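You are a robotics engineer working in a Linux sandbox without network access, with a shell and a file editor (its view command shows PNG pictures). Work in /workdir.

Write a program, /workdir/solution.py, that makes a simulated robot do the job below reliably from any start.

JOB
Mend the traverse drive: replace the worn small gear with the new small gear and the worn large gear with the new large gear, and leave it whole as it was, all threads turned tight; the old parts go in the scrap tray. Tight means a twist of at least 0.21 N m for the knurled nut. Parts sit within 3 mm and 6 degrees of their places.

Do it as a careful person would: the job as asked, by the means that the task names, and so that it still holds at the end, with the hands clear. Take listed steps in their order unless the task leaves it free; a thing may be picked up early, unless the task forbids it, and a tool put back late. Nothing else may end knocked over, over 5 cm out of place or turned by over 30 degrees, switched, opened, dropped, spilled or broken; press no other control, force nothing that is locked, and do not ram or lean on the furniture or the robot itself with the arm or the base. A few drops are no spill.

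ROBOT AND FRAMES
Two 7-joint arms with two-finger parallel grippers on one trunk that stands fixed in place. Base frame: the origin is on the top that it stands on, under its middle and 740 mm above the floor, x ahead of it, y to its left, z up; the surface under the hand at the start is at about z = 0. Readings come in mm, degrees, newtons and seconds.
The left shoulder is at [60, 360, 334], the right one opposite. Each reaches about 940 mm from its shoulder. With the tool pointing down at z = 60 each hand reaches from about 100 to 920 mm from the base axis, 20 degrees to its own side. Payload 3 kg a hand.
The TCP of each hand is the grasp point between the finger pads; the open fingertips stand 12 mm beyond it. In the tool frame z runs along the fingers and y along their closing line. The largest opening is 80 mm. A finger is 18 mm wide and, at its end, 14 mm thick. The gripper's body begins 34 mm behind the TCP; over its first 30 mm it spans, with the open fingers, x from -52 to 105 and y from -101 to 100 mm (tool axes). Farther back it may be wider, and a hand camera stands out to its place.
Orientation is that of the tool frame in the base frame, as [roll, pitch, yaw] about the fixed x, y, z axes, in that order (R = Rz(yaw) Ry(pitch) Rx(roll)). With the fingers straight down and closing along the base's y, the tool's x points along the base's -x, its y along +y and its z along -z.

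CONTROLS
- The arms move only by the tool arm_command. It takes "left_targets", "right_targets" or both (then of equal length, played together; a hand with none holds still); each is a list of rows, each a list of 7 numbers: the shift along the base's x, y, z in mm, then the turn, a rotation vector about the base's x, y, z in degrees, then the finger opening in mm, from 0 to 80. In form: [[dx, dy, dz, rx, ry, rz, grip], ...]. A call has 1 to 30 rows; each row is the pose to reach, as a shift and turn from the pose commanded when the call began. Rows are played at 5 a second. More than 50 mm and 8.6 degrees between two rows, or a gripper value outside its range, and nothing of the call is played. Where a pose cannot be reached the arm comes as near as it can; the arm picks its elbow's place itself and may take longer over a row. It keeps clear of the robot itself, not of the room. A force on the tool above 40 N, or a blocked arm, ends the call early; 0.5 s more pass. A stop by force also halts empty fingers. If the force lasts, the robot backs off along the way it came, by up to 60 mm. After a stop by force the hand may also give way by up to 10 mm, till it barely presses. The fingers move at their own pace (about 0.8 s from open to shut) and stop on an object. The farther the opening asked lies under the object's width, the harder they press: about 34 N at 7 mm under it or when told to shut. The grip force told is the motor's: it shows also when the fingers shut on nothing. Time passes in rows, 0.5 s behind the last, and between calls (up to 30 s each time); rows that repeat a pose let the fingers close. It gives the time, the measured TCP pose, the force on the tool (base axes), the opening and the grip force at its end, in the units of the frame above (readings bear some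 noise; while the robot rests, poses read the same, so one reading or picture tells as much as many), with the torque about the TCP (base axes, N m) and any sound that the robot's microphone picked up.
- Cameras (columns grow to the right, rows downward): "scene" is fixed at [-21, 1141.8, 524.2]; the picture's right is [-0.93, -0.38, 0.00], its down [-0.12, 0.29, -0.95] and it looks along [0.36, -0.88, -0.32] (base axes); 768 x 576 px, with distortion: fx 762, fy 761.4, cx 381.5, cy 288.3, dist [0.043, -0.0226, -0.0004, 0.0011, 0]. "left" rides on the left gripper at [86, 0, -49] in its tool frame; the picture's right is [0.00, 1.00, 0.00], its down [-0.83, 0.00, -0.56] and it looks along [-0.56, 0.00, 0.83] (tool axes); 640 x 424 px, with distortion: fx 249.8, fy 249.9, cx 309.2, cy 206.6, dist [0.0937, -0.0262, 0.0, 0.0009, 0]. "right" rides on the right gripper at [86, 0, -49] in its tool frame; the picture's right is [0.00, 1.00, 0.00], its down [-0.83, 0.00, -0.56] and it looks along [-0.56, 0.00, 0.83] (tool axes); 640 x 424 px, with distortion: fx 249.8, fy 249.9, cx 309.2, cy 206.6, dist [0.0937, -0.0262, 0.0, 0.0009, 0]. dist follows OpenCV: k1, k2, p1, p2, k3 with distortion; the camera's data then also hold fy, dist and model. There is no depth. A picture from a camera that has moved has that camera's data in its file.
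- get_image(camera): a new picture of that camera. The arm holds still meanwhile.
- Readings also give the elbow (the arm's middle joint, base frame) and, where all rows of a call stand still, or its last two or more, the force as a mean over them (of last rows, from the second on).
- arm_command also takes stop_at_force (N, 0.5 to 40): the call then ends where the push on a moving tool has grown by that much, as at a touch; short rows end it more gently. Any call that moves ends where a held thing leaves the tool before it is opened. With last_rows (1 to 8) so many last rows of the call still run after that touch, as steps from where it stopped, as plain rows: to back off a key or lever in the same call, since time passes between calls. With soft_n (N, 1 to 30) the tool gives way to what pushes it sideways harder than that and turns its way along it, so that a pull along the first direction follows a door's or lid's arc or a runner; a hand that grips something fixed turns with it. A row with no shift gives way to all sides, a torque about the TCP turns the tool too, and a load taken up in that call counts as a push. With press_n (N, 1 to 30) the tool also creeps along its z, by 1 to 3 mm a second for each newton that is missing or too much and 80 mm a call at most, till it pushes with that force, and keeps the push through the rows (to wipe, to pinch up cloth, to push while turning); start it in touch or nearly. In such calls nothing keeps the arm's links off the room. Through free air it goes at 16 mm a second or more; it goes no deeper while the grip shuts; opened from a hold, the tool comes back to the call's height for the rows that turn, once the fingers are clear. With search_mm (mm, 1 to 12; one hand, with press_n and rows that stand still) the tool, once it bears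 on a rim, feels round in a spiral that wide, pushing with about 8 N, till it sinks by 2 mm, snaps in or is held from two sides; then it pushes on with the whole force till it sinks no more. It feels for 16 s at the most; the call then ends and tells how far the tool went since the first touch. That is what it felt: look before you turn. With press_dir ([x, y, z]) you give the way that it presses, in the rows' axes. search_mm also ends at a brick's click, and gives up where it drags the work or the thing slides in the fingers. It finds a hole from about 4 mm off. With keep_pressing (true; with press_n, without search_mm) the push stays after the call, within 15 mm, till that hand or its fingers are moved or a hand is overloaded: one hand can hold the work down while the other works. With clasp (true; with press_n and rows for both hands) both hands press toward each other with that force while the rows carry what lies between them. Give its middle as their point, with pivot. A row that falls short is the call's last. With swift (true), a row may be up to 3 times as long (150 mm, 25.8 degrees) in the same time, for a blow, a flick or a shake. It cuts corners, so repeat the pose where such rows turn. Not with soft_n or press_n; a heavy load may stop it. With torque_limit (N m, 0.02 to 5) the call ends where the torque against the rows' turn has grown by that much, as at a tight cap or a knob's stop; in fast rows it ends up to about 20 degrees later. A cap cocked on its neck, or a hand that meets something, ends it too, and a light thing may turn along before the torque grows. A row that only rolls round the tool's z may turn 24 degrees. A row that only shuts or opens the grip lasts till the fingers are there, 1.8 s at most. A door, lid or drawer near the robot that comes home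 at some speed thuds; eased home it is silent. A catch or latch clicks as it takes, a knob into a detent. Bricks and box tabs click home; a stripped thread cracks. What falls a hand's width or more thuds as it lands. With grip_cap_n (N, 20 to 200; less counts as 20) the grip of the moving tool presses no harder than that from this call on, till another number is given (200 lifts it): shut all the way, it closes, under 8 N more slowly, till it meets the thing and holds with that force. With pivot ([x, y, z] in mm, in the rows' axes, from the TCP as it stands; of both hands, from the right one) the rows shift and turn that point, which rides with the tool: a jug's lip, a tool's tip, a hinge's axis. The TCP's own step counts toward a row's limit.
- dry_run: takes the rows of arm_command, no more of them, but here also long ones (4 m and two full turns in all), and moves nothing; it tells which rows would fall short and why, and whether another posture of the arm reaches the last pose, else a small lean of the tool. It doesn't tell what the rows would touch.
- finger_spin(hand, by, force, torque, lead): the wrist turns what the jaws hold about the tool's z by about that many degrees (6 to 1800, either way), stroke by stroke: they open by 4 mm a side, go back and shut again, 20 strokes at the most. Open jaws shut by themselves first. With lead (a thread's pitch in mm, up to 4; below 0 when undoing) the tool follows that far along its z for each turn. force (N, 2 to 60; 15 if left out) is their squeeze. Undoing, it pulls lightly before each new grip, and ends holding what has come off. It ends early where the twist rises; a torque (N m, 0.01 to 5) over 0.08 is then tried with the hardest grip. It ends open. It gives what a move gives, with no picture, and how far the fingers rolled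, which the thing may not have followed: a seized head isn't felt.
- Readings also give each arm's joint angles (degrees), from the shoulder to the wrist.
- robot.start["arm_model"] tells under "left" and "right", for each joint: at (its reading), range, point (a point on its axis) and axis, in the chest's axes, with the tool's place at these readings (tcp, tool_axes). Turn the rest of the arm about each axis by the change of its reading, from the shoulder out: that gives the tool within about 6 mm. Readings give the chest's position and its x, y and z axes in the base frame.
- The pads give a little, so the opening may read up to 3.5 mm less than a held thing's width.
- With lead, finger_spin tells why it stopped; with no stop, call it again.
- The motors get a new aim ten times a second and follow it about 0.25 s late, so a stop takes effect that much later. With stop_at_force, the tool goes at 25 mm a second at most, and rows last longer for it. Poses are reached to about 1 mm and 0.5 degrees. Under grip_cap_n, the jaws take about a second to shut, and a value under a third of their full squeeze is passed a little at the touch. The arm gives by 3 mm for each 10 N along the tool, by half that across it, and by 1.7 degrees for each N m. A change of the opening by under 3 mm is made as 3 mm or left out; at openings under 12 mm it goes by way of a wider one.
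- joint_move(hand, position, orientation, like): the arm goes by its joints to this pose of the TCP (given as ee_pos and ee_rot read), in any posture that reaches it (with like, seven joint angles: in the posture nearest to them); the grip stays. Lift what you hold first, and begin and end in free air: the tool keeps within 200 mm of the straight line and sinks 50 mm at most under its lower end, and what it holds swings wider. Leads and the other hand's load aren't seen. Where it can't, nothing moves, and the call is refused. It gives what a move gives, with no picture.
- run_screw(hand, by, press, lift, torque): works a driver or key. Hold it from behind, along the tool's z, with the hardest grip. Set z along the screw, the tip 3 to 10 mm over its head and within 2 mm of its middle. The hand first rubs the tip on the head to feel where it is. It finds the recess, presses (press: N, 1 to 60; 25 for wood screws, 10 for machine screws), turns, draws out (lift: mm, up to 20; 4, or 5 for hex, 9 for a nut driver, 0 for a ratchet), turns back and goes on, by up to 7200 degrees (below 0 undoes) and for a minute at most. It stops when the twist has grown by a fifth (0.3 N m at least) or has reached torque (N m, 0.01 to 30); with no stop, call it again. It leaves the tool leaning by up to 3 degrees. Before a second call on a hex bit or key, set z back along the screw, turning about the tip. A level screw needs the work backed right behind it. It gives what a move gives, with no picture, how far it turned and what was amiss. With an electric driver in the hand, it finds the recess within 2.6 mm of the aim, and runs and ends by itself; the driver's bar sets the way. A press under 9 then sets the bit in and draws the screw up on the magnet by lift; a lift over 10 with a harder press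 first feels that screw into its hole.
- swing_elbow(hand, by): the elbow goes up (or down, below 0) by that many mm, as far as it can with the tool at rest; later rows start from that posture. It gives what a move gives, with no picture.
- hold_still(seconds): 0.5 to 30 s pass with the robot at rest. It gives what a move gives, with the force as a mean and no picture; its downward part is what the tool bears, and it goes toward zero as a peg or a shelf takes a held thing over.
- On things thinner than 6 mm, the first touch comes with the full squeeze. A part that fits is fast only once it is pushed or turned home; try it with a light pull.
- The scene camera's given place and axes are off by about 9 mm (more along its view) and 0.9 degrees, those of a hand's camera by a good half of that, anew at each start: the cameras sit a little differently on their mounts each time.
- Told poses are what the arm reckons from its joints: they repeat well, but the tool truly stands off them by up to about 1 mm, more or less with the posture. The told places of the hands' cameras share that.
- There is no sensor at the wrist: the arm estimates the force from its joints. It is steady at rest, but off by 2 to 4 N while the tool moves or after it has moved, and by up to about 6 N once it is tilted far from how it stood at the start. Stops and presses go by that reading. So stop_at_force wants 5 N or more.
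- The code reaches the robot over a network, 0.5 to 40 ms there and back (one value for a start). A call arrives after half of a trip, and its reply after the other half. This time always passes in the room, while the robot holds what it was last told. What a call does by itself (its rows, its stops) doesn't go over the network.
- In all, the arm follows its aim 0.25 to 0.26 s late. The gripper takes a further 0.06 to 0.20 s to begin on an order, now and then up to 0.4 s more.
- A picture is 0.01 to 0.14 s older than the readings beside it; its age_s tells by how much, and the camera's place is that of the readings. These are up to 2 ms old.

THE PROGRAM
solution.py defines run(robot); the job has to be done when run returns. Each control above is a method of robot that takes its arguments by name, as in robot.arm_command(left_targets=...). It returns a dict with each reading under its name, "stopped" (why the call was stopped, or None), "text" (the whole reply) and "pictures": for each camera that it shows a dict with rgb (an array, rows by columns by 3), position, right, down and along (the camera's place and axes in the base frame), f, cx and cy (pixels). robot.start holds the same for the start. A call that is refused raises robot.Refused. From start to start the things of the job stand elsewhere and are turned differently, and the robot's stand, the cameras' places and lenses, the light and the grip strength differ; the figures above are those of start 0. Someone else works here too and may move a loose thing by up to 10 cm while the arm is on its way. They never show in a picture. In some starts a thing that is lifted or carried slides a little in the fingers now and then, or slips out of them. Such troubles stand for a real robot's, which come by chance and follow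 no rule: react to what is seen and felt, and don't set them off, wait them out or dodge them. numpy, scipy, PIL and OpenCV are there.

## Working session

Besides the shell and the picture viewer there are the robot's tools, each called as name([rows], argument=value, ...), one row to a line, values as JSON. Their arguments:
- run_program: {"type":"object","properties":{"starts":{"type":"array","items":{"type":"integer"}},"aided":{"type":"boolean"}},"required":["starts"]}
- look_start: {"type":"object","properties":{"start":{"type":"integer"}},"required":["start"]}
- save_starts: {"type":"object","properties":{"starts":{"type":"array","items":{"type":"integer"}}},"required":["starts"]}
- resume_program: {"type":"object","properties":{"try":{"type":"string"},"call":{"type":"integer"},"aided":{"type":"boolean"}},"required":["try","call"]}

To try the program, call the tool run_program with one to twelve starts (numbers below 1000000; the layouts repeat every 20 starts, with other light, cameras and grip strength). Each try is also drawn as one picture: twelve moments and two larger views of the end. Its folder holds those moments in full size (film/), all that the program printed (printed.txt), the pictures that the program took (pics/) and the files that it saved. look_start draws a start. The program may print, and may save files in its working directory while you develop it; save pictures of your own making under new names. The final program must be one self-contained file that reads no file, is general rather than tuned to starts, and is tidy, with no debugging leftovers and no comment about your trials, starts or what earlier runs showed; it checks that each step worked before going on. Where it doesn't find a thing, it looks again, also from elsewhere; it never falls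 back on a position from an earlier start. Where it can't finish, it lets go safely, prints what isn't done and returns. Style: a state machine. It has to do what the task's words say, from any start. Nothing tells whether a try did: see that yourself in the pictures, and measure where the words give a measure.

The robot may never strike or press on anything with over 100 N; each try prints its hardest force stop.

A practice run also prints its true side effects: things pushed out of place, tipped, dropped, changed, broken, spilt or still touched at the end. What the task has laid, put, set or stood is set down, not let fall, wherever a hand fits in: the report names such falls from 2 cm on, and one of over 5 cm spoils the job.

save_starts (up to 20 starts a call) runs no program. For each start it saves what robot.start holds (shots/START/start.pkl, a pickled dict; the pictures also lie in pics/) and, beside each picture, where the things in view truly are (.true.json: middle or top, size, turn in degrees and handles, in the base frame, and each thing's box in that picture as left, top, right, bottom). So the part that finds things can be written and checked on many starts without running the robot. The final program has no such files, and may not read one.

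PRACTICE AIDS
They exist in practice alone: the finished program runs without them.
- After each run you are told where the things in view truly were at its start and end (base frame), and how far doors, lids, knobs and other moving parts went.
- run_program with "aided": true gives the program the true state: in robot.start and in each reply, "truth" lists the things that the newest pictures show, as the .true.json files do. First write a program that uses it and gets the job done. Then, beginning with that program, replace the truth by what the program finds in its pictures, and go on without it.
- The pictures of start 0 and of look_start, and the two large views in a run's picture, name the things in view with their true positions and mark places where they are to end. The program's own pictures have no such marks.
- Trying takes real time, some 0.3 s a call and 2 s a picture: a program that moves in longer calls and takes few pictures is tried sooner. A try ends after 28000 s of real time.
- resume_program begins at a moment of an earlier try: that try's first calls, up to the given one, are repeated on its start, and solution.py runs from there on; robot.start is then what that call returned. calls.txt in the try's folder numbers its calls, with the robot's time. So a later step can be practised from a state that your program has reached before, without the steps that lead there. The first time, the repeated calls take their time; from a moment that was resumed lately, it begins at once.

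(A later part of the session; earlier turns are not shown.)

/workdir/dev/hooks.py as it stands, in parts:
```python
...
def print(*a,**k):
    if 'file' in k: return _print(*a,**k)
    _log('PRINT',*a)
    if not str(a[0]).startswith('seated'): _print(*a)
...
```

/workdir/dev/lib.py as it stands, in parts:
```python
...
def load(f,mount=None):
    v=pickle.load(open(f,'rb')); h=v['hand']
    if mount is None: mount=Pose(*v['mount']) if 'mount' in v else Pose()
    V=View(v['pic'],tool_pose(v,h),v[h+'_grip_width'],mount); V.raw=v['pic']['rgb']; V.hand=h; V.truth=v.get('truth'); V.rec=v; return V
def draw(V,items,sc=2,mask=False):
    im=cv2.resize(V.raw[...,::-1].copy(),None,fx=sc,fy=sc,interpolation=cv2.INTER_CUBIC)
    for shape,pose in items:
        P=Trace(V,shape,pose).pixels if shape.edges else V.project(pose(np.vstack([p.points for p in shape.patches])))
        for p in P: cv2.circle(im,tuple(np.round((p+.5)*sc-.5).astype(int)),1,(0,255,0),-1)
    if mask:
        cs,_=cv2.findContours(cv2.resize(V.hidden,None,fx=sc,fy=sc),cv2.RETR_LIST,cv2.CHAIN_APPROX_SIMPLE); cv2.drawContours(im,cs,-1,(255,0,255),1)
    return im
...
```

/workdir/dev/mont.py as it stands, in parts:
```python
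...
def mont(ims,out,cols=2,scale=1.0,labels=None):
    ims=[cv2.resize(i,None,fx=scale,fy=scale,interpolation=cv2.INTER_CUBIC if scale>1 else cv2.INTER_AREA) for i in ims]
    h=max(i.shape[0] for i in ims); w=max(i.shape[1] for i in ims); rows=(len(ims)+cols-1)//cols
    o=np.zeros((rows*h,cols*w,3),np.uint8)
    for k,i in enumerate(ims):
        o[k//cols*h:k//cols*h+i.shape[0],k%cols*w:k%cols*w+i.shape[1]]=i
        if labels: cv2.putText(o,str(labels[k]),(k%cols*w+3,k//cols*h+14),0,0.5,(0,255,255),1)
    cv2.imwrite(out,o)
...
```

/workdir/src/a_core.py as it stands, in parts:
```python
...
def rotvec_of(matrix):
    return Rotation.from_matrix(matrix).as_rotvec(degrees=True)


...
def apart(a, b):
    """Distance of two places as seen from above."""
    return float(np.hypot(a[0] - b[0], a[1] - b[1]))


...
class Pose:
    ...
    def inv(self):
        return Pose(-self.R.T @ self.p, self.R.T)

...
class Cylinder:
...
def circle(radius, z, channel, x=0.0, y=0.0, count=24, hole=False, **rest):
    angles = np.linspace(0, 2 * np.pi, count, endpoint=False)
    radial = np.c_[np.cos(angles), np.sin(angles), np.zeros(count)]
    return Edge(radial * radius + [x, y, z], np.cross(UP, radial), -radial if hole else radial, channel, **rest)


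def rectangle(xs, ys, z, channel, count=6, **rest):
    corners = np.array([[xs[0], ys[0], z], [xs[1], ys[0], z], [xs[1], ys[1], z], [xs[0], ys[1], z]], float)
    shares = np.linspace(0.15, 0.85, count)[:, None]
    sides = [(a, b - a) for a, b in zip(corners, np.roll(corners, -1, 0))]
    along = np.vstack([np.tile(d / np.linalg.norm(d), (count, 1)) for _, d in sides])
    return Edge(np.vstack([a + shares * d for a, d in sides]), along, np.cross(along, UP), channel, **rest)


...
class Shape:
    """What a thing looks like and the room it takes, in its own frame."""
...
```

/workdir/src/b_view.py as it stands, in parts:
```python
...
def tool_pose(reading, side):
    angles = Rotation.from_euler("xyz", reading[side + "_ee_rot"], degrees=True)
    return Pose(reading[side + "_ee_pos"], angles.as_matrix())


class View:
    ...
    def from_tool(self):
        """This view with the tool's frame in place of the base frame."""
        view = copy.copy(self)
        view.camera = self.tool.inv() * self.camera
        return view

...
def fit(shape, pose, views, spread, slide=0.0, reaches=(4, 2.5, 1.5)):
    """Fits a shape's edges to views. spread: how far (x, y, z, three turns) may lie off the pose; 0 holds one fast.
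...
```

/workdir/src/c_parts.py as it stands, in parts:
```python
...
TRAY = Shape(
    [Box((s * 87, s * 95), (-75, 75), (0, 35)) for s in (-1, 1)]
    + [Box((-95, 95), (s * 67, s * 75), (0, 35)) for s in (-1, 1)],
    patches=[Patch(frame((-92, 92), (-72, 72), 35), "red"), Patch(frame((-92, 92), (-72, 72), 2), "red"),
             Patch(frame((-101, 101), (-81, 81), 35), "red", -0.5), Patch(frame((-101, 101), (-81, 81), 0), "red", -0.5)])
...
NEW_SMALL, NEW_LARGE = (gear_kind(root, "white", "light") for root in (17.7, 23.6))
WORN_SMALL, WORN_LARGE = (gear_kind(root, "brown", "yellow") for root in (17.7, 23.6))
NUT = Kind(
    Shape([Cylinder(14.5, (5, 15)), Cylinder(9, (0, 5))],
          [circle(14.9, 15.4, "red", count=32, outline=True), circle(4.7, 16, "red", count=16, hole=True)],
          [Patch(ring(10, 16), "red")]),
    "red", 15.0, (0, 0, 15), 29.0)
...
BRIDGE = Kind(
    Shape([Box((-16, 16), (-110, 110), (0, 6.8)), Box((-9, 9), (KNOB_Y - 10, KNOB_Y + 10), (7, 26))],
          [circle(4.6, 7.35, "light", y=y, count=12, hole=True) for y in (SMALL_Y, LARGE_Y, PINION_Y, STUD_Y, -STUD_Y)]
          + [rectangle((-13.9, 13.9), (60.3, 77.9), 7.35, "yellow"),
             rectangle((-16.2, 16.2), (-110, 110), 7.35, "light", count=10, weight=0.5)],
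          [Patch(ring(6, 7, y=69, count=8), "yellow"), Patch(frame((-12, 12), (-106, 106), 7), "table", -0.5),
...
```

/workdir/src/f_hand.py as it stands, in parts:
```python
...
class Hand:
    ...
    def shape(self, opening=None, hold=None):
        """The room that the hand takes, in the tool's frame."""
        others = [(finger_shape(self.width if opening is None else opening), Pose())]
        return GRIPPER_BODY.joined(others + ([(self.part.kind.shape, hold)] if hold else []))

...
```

```bash
cd /workdir; ls runs | tail -5; grep -E "STATE|PRINT" runs/015_start40/log.txt | cut -c1-110; cat dev/lib.py; cat dev/q.sh; cat dev/tv.py
```

```text
013_start31
014_start0
015_start40
015_start42
015_start44
[0 c0] STATE SURVEY nut at the far end
[37 c22] STATE CALIBRATE nut at the far end
[53 c34] STATE CALIBRATE nut at the far end
[80 c54] STATE UNSCREW nut at the far end
[285 c77] STATE PUT_ASIDE nut at the far end
[302 c108] STATE UNSCREW nut at the pinion's end
[526 c138] STATE PUT_ASIDE nut at the pinion's end
[541 c151] STATE PULL_OFF bridge
[553 c160] STATE PUT_ASIDE bridge
[567 c173] STATE PULL_OFF worn small gear
[582 c183] STATE SCRAP worn small gear
[586 c187] PRINT SCRAP: the tray has moved
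[586 c187] STATE RECOVER worn small gear
[589 c188] STATE SCRAP worn small gear
[591 c192] PRINT SCRAP: the tray has moved
[591 c192] STATE RECOVER worn small gear
[594 c193] STATE SCRAP worn small gear
[596 c197] PRINT SCRAP: the tray has moved
[596 c197] STATE RECOVER worn small gear
[598 c198] STATE SCRAP worn small gear
[611 c211] STATE PULL_OFF worn large gear
[637 c227] STATE SCRAP worn large gear
[652 c240] STATE FIND new small gear
[657 c244] STATE PICK_UP new small gear
[682 c260] STATE SEAT new small gear
[698 c272] PRINT seated new small gear 0.74555404484272 [-0.05105049 -0.02027648  0.14270154]
[698 c272] STATE FIND new large gear
[704 c276] STATE PICK_UP new large gear
[722 c288] STATE SEAT new large gear
[752 c304] PRINT seated new large gear 0.6836639307439327 [ 0.04023425 -0.37948621  0.41238539]
[752 c304] STATE FIND bridge
[756 c308] STATE PICK_UP bridge
[772 c320] STATE SEAT bridge
[785 c331] PRINT seated bridge 0.8881443877151047 [-0.15130518 -0.03690582  0.09546862]
[785 c331] STATE FIND nut at the pinion's end
[788 c335] STATE PICK_UP nut at the pinion's end
[802 c347] STATE START_NUT nut at the pinion's end
[820 c359] STATE TIGHTEN nut at the pinion's end
[986 c381] STATE FIND nut at the far end
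[990 c385] STATE PICK_UP nut at the far end
[1004 c397] STATE START_NUT nut at the far end
[1024 c409] STATE TIGHTEN nut at the far end
[1197 c431] STATE INSPECT 
[1210 c438] PRINT The drive is mended.
import sys,pickle,glob,time
for _f in sorted(glob.glob('/workdir/src/*.py')): exec(compile(open(_f).read(),_f,'exec'))
sys.path.insert(0,'/workdir/dev'); from mont import mont
def load(f,mount=None):
    v=pickle.load(open(f,'rb')); h=v['hand']
    if mount is None: mount=Pose(*v['mount']) if 'mount' in v else Pose()
    V=View(v['pic'],tool_pose(v,h),v[h+'_grip_width'],mount); V.raw=v['pic']['rgb']; V.hand=h; V.truth=v.get('truth'); V.rec=v; return V
def draw(V,items,sc=2,mask=False):
    im=cv2.resize(V.raw[...,::-1].copy(),None,fx=sc,fy=sc,interpolation=cv2.INTER_CUBIC)
    for shape,pose in items:
        P=Trace(V,shape,pose).pixels if shape.edges else V.project(pose(np.vstack([p.points for p in shape.patches])))
        for p in P: cv2.circle(im,tuple(np.round((p+.5)*sc-.5).astype(int)),1,(0,255,0),-1)
    if mask:
        cs,_=cv2.findContours(cv2.resize(V.hidden,None,fx=sc,fy=sc),cv2.RETR_LIST,cv2.CHAIN_APPROX_SIMPLE); cv2.drawContours(im,cs,-1,(255,0,255),1)
    return im
def P(p): return None if p is None else f"({p.p[0]:.1f},{p.p[1]:.1f},{p.p[2]:.1f} y{p.yaw:.1f} t{p.tilt:.1f})"
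#!/bin/sh
# q.sh log from to : compact joints
sed -n "$2,$3p" $1 | grep -E "STATE|PRINT| q \[" | sed -E 's/ F \[[^]]*\]//; s/ w [0-9.]+//; s/arm_co //; s/\.[0-9]//g; s/, /,/g' | cut -c1-${4:-120}
import sys,pickle,glob
d,n=sys.argv[1],sys.argv[2]; last=None
for f in sorted(glob.glob(f'/workdir/runs/{d}/v*.pkl')):
    r=pickle.load(open(f,'rb'))
    t=[(t['centre'],t['tilt']) for t in r['truth'] or [] if t['name']==n and 'centre' in t]
    if t and t!=last: print(f[-8:-4],r['state'],r['part'],t); last=t
```

```bash
cd /workdir; cat dev/t5.py; echo ------; cat dev/t6.py; ls runs/015_start40 | grep -v '^v[0-9]'; cat runs/015_start40/printed.txt | head -20
```

```text
exec(open('/workdir/dev/lib.py').read())
K={'new small gear':NEW_SMALL,'new large gear':NEW_LARGE,'worn small gear':WORN_SMALL,'worn large gear':WORN_LARGE}
ims=[];lab=[]
for s in(40,42,44):
    seen=set()
    for f in sorted(glob.glob(f'/workdir/runs/015_start{s}/v*.pkl')):
        r=pickle.load(open(f,'rb'))
        if not r['part'] or r['part']=='bridge' or r['part'] in seen or r['part'] in('worn large gear',"nut at the pinion's end"): continue
        seen.add(r['part']); V=load(f); k=K.get(r['part'],NUT); H=Pose(*r['hold'])
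        W=V.from_tool(); W.raw=np.clip(V.raw*1.6,0,255).astype(np.uint8)
        c=(W.project(H([0,0,13 if k is not NUT else 10]))+.5)*3
        ims.append(cv2.getRectSubPix(draw(W,[(k.shape,H)],3,True),(440,440),tuple(map(float,c)))); lab.append(f"{s} {f[-8:-4]} {r['part']}")
mont(ims,'/workdir/pics/m.png',4,1,lab)
------
exec(open('/workdir/dev/lib.py').read())
exec('from scipy.sparse import lil_matrix\ndef allpts'+open('/workdir/dev/bundle.py').read().split('def allpts')[1].split("if __name__")[0])
def nm(g): return Shape([Cylinder(14.2,(5.5,15)),Cylinder(9,(0.5,5))],[circle(g['r'],g['z'],'red',count=32,outline=True),circle(g['h'],16,'red',count=16,hole=True),circle(g['c'],0,'red',count=32),circle(g['k'],g['kz'],'red',count=32)])
sets=[]
for s in(40,42,44):
    for f in sorted(glob.glob(f'/workdir/runs/015_start{s}/v*.pkl')):
        r=pickle.load(open(f,'rb'))
        if r['part'] and r['part'].startswith('nut') and r['state']!='START_NUT':
            V=load(f); sets.append(dict(views=[V],mount=V.mount,pose=Pose((V.tool*Pose(*r['hold'])).p),hold=1))
        elif r['state']=='PICK_UP' and not r['part']:
            V=load(f)
            for t in r['truth']:
                if t['name']=='knurled nut' and apart(t['centre'],V.tool.p)<8: sets.append(dict(views=[V],mount=V.mount,pose=Pose([*t['centre'][:2],0]),hold=0))
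g=dict(r=14.6,z=15.6,h=4.7,c=10.5,k=14.8,kz=5)
for s in sets: s['p0']=s['pose'].p
g=bundle(nm,g,list(g),sets,rounds=((3,3),(0,3),(0,2),(0,1.5)),posefree=(0,1),mountfree=False)
ims=[]
for s in sets:
    print(s['hold'],(s['pose'].p-s['p0']).round(1),round(float(s['tr'][0].support(s['pose'])/s['tr'][0].weight.sum()),2),end='; ')
    V=s['views'][0]; c=(V.project(s['pose'].p+[0,0,9])+.5)*3
    ims.append(cv2.getRectSubPix(draw(V,[(nm(g),s['pose'])],3),(300,300),tuple(map(float,c))))
mont(ims[::2][:12],'/workdir/pics/m.png',6)
calls.txt
film
film.png
log.txt
pics
printed.txt
solution.py
SCRAP: the tray has moved
SCRAP: the tray has moved
SCRAP: the tray has moved
The drive is mended.
```

```bash
cd /workdir; python dev/t5.py
```

```text
(no output)
```

View /workdir/pics/m.png

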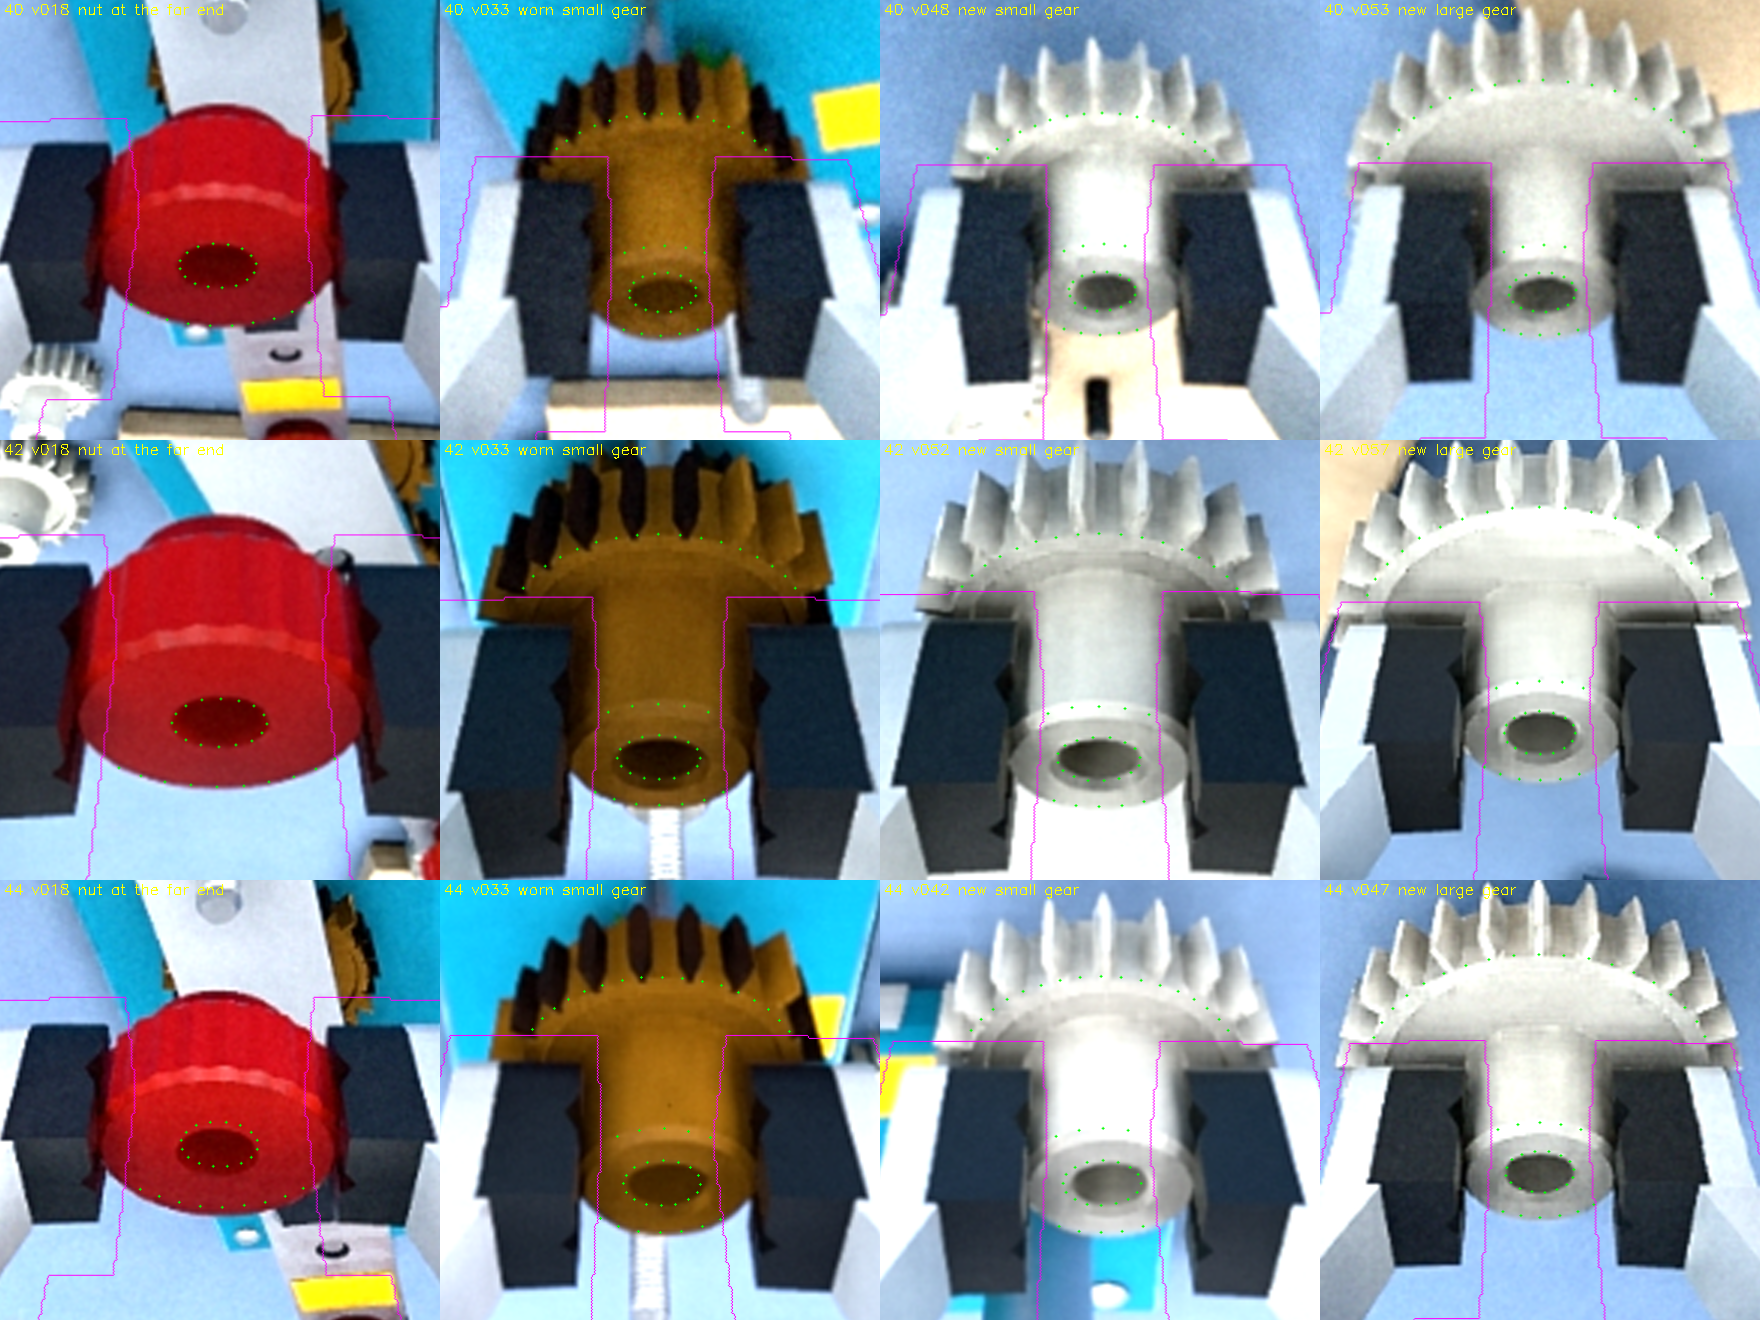

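```bash
cd /workdir; cat > dev/t7.py <<'E'
exec(open('/workdir/dev/lib.py').read())
ims=[];lab=[]
T=Shape(TRAY.solids,[rectangle((-95,95),(-75,75),35,'red',count=10,outline=True),rectangle((-95,95),(-75,75),0,'red',count=10)])
for s in(40,42,44):
    n=0
    for f in sorted(glob.glob(f'/workdir/runs/015_start{s}/v*.pkl')):
        r=pickle.load(open(f,'rb'))
        t=[t for t in r['truth'] if t['name']=='scrap tray' and 'centre' in t]
        if not t or r['state'] not in('SCRAP',) or apart(t[0]['centre'],r[r['hand']+'_ee_pos'])>100: continue
        V=load(f); pose=Pose([*t[0]['centre'][:2],0])
        if n==0: print(t)
        if n in(0,1) or not r['part'] and n<6: ims.append(draw(V,[(T,pose)],1,True)); lab.append(f"{s} {f[-8:-4]}")
        n+=1
mont(ims[:9],'/workdir/pics/m.png',3,1,lab[:9])
E
python dev/t7.py
```

```text
[{'name': 'scrap tray', 'centre': [320.0, -270.0, 18.0], 'size': [150.0, 190.0, 35.0], 'yaw': -90.0, 'tilt': 0, 'foot_top_z': [0.0, 35.0]}]
[{'name': 'scrap tray', 'centre': [320.0, -370.0, 18.0], 'size': [150.0, 190.0, 35.0], 'yaw': -90.0, 'tilt': 0, 'foot_top_z': [0.0, 35.0]}]
[{'name': 'scrap tray', 'centre': [370.0, -320.0, 18.0], 'size': [150.0, 190.0, 35.0], 'yaw': -90.0, 'tilt': 0, 'foot_top_z': [0.0, 35.0]}]
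```

View /workdir/pics/m.png

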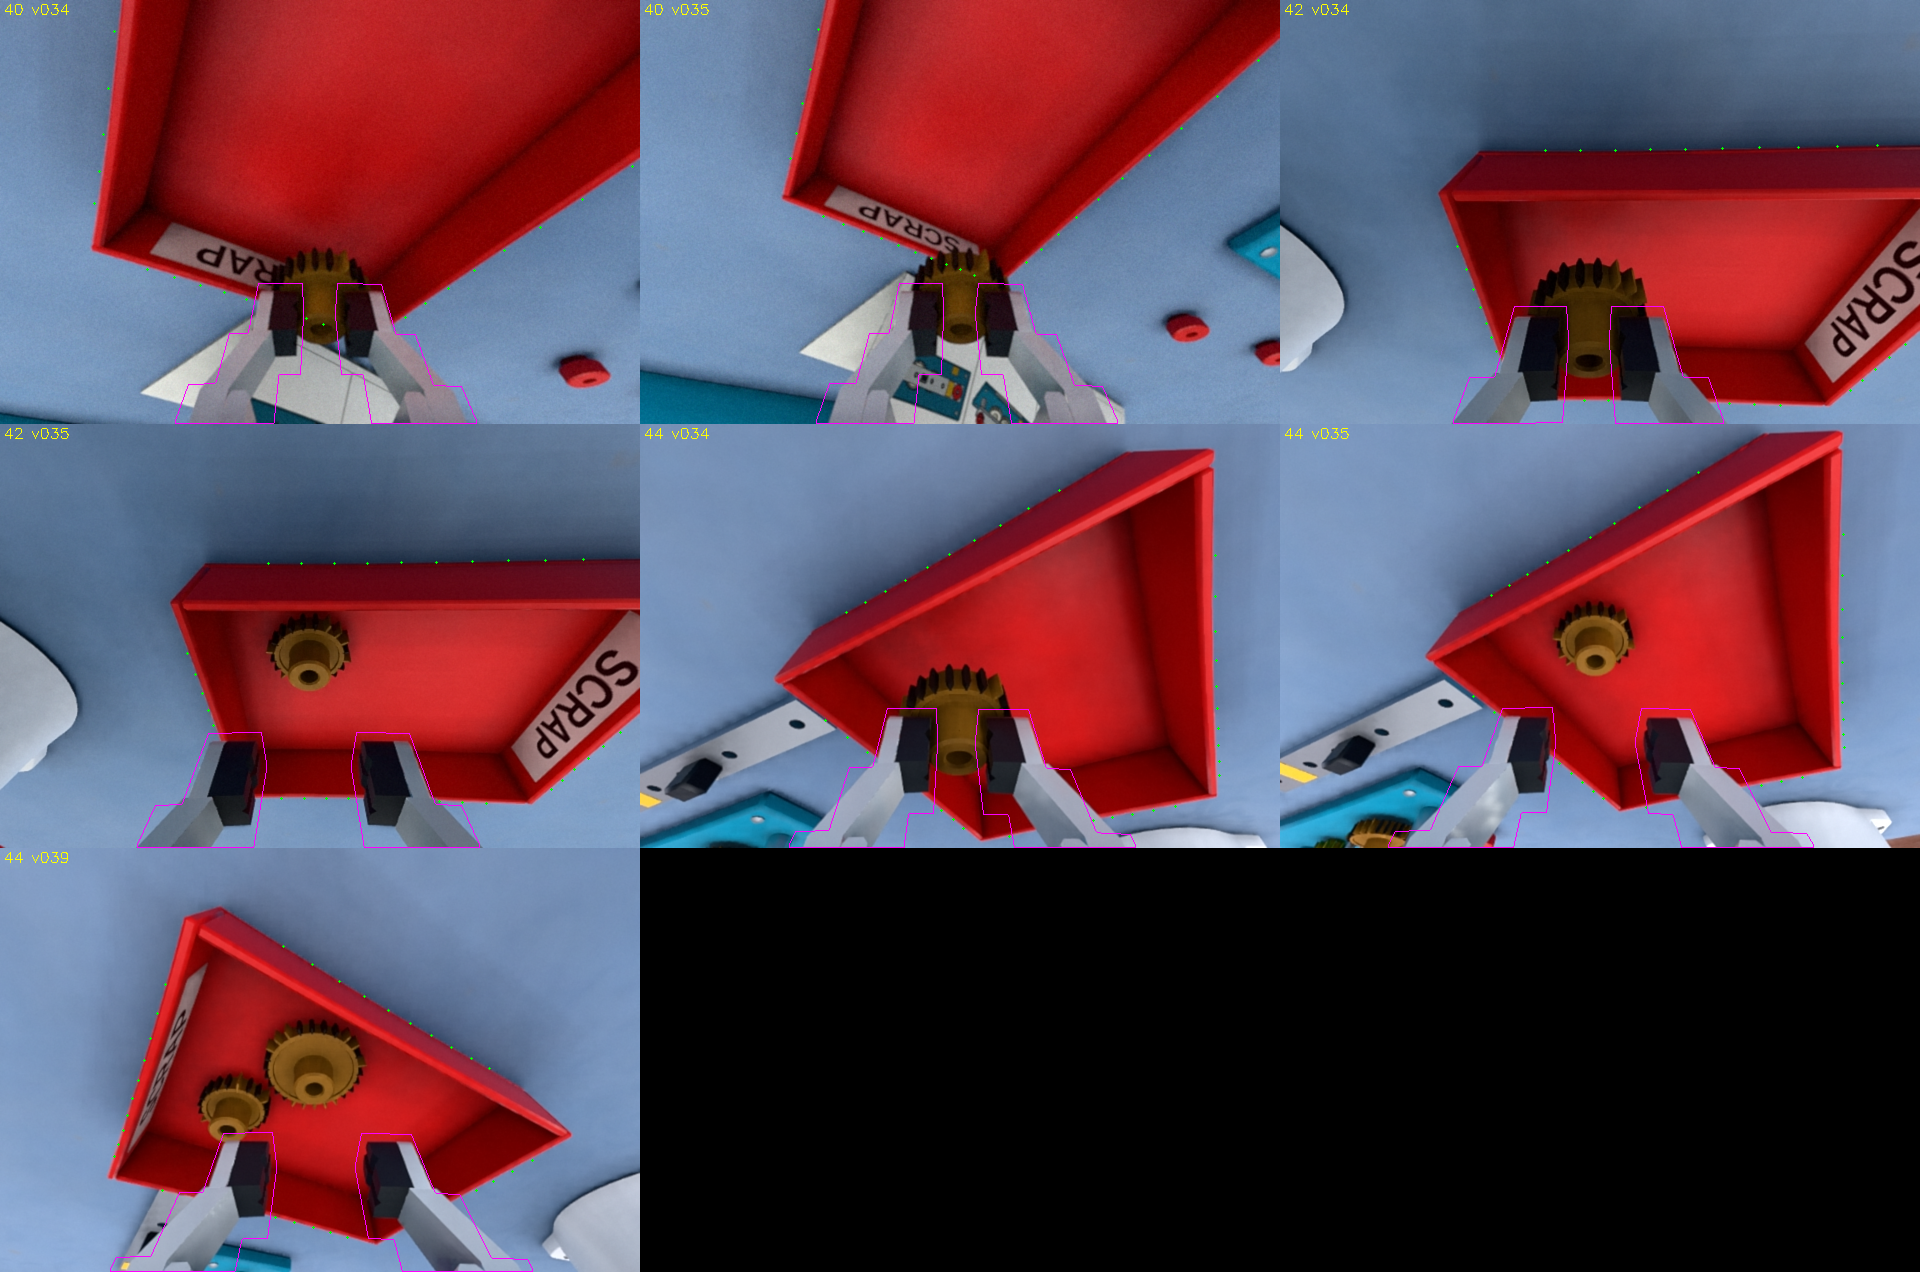

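```bash
cd /workdir; cp -r src old/src_015; cat > dev/t8.py <<'E'
exec(open('/workdir/dev/lib.py').read())
K={'new small gear':NEW_SMALL,'new large gear':NEW_LARGE,'worn small gear':WORN_SMALL,'worn large gear':WORN_LARGE,'bridge':BRIDGE}
NS=Shape([Cylinder(14.2,(6.5,15)),Cylinder(9,(0.5,5))],[circle(14.7,15.65,'red',count=32,outline=True),circle(4.6,16,'red',count=16,hole=True),circle(10,0,'red',count=32),circle(14.87,6,'red',count=32)])
for s in(40,42,44):
    last=None
    for f in sorted(glob.glob(f'/workdir/runs/015_start{s}/v*.pkl')):
        r=pickle.load(open(f,'rb'))
        if not r['part']: last=None; continue
        if last is None: H=Pose(*r['hold']); n=0
        last=r['part']; n+=1
        if n>3: continue
        V=load(f); k=K.get(r['part'],NUT)
        sh=NS if k is NUT else k.shape if k is BRIDGE else Shape(k.shape.solids,[k.shape.edges[0],k.shape.edges[2]])
        h,sup=fit(sh,H,[V.from_tool()],(1,0.5,3,0,4,0),slide=4.5)
        print(s,f[-8:-4],r['part'][:14].ljust(14),(h.p-H.p).round(1),(h(k.grip)-H(k.grip)).round(1),rotvec_of(h.R@H.R.T)[1].round(1),round(sup,2))
E
python dev/t8.py
```

```text
40 v018 nut at the far [-0.4 -0.1  0.2] [-0.4 -0.1  0.2] -0.0 0.75
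40 v019 nut at the far [-0.4 -0.4  0.1] [-0.5 -0.4  0.1] 0.2 0.75
40 v025 nut at the pin [-0.4  0.1  0.1] [-0.3  0.1  0.1] -0.2 0.77
40 v026 nut at the pin [-0.3  0.2 -0.4] [-0.1  0.2 -0.4] -1.0 0.78
40 v029 bridge         [-0.   0.2  0. ] [-0.1  0.2  0. ] 0.1 0.98
40 v030 bridge         [ 0.   0.6 -0.3] [ 0.   0.6 -0.3] 0.0 0.96
40 v033 worn small gea [ 0.3  0.2 -0.3] [-0.2  0.2 -0.3] 1.3 0.39
40 v034 worn small gea [ 0.3  0.3 -0.4] [-0.2  0.3 -0.4] 1.1 0.42
40 v035 worn small gea [ 0.2  0.2 -0.6] [-0.1  0.2 -0.6] 0.8 0.42
40 v043 worn large gea [ 0.6  0.  -0.7] [ 0.7  0.  -0.7] -0.3 0.45
40 v044 worn large gea [ 0.1 -0.4 -0.8] [ 1.  -0.4 -0.8] -2.1 0.54
40 v048 new small gear [0.4 0.3 0.1] [-0.2  0.3  0.1] 1.5 0.71
40 v049 new small gear [0.5 0.4 0.6] [-0.3  0.4  0.6] 1.8 0.75
40 v053 new large gear [ 0.8  0.2 -0.4] [ 0.1  0.2 -0.4] 1.7 0.8
40 v054 new large gear [ 0.4  0.2 -0.7] [ 0.4  0.2 -0.7] -0.2 0.63
40 v058 bridge         [ 0.2  0.5 -1. ] [ 0.2  0.5 -1. ] 0.1 0.94
40 v059 bridge         [ 0.2  0.4 -0.9] [ 0.2  0.4 -0.9] 0.1 0.95
40 v063 nut at the pin [0.5 0.5 0.6] [0.7 0.5 0.6] -0.7 0.71
40 v064 nut at the pin [-0.   0.4  0.4] [0.  0.4 0.4] -0.2 0.62
40 v072 nut at the far [-0.   0.5  0.8] [0.  0.5 0.8] -0.2 0.73
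40 v073 nut at the far [-0.4  0.3  0.5] [-0.4  0.3  0.5] 0.0 0.63
42 v018 nut at the far [-0.2  0.1  0.2] [-0.1  0.1  0.2] -0.3 0.75
42 v019 nut at the far [0.3 0.2 0.1] [0.5 0.2 0.1] -0.4 0.7
42 v025 nut at the pin [0.1 0.2 0.8] [0.1 0.2 0.8] 0.0 0.74
42 v026 nut at the pin [0.2 0.3 0.2] [0.3 0.3 0.2] -0.4 0.72
42 v029 bridge         [-0.  -0.1 -0.1] [ 0.  -0.1 -0.1] -0.1 0.89
42 v030 bridge         [ 0.1  0.3 -0.2] [ 0.   0.3 -0.2] 0.0 0.88
42 v033 worn small gea [0.3 0.1 0. ] [-0.4  0.1  0. ] 1.6 0.43
42 v034 worn small gea [ 0.2  0.1 -0.2] [-0.7  0.1 -0.2] 2.2 0.64
42 v037 worn large gea [0.1 0.1 0.1] [-0.4  0.1  0.1] 1.3 0.39
42 v038 worn large gea [ 0.3  0.2 -0.3] [-0.3  0.2 -0.3] 1.6 0.63
42 v039 worn large gea [-0.3  0.2 -1.3] [ 1.   0.2 -1.3] -3.1 0.48
42 v052 new small gear [0.7 0.  0.1] [0.1 0.  0.1] 1.6 0.76
42 v053 new small gear [0.6 0.3 0.3] [-0.4  0.3  0.4] 2.4 0.68
42 v057 new large gear [ 0.6  0.2 -0.1] [ 0.1  0.2 -0.1] 1.3 0.88
42 v058 new large gear [ 0.3  0.6 -0.3] [-0.2  0.6 -0.3] 1.4 0.92
42 v062 bridge         [-1.2 -0.  -0.3] [-1.3 -0.  -0.3] 0.1 0.88
42 v063 bridge         [-0.8  0.1 -0.5] [-0.8  0.1 -0.5] 0.2 0.84
42 v067 nut at the pin [0.4 0.1 0.6] [0.6 0.1 0.6] -0.6 0.74
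42 v068 nut at the pin [0.3 0.4 0.5] [0.4 0.4 0.5] -0.6 0.68
42 v076 nut at the far [-0.  -0.3  0.4] [-0.1 -0.3  0.4] 0.1 0.79
42 v077 nut at the far [-0.1 -0.3  0.5] [-0.1 -0.3  0.5] 0.1 0.79
42 v078 nut at the far [-0.2 -0.   0.4] [-0.3 -0.   0.4] 0.2 0.77
42 v082 nut at the far [-0.1  0.2  0.2] [-0.   0.2  0.2] -0.4 0.72
44 v018 nut at the far [-0.3 -0.2 -0.7] [-0.3 -0.2 -0.7] -0.1 0.72
44 v019 nut at the far [-0.1  0.2  3. ] [-0.5  0.2  3. ] 1.5 0.7
44 v025 nut at the pin [-0.1  0.7 -0.4] [-0.   0.7 -0.4] -0.2 0.65
44 v026 nut at the pin [ 0.   0.5 -0.6] [ 0.3  0.5 -0.6] -0.9 0.65
44 v029 bridge         [ 0.2 -0.1  0.1] [ 0.1 -0.1  0.1] 0.2 0.82
44 v030 bridge         [0.1 0.2 0.3] [0.1 0.2 0.3] 0.1 0.83
44 v033 worn small gea [0.2 0.5 0.1] [-0.4  0.5  0.1] 1.5 0.45
44 v034 worn small gea [0.5 0.3 0.1] [-0.   0.3  0.1] 1.2 0.55
44 v037 worn large gea [ 0.5  0.7 -0.3] [ 0.3  0.7 -0.3] 0.4 0.36
44 v038 worn large gea [ 0.5  0.4 -0. ] [ 0.2  0.4 -0. ] 0.6 0.39
44 v042 new small gear [0.5 0.8 0. ] [-0.2  0.8  0. ] 1.7 0.7
44 v043 new small gear [-0.3  0.3  1.6] [1.6 0.3 1.7] -4.8 0.53
44 v047 new large gear [ 0.5 -0.1 -0.1] [-0.  -0.1 -0.1] 1.2 0.86
44 v048 new large gear [0.5 0.3 0. ] [-0.   0.3  0. ] 1.3 0.87
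44 v052 bridge         [-0.9 -0.1 -0.3] [-0.9 -0.1 -0.3] 0.1 0.95
44 v053 bridge         [-0.9 -0.1 -0.4] [-0.9 -0.1 -0.4] 0.1 0.98
44 v057 nut at the pin [0.3 0.  0.4] [0.5 0.  0.4] -0.7 0.65
44 v058 nut at the pin [-0.   0.1  0.3] [0.1 0.1 0.3] -0.3 0.75
44 v066 nut at the far [-0.   0.1  0.3] [0.1 0.1 0.3] -0.5 0.71
44 v067 nut at the far [0.1 0.2 0.6] [0.2 0.2 0.6] -0.3 0.76
```

```bash
cd /workdir; cat > dev/held.py <<'E'
# held.py RUN : true place of the held part in the tool frame, per view
exec(open('/workdir/dev/lib.py').read())
N={'new small gear':'small gear','new large gear':'large gear','bridge':'shaft bridge'}
for d in sys.argv[1:]:
    last=None;out=''
    for f in sorted(glob.glob(f'/workdir/runs/{d}/v*.pkl')):
        r=pickle.load(open(f,'rb'))
        if not r['part']: last=None; continue
        n='knurled nut' if r['part'].startswith('nut') else N.get(r['part'],r['part']); T=tool_pose(r,r['hand'])
        c=[t for t in r['truth'] or [] if t['name']==n and 'centre' in t]
        if not c: continue
        t=min(c,key=lambda t:np.linalg.norm(T.p-t['centre'])); q=T.inv()(t['centre'])
        if last!=r['part']: out+=f"\n{d[-3:]} {f[-7:-4]} {r['part'][:12]}:"
        last=r['part']; out+=f" ({q[0]:.0f},{q[1]:.0f},{q[2]:.0f} t{t['tilt']})"
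    print(out)
E
python dev/held.py 015_start44
```

```text
t44 018 nut at the f: (-0,0,6 t1) (0,-0,9 t3)
t44 025 nut at the p: (-0,0,7 t0) (0,0,6 t1)
t44 029 bridge: (-0,-11,9 t0) (0,-11,9 t0)
t44 033 worn small g: (0,0,12 t0) (0,-0,12 t1)
t44 037 worn large g: (-0,-0,13 t0) (-1,0,13 t1)
t44 042 new small ge: (0,-0,12 t0) (-0,0,16 t1)
t44 047 new large ge: (1,0,12 t0) (0,-1,12 t1)
t44 052 bridge: (-1,-11,10 t0) (-2,-11,10 t0)
t44 057 nut at the p: (-1,0,7 t0) (-0,0,7 t1)
t44 066 nut at the f: (1,0,6 t0) (1,-1,7 t1)
```

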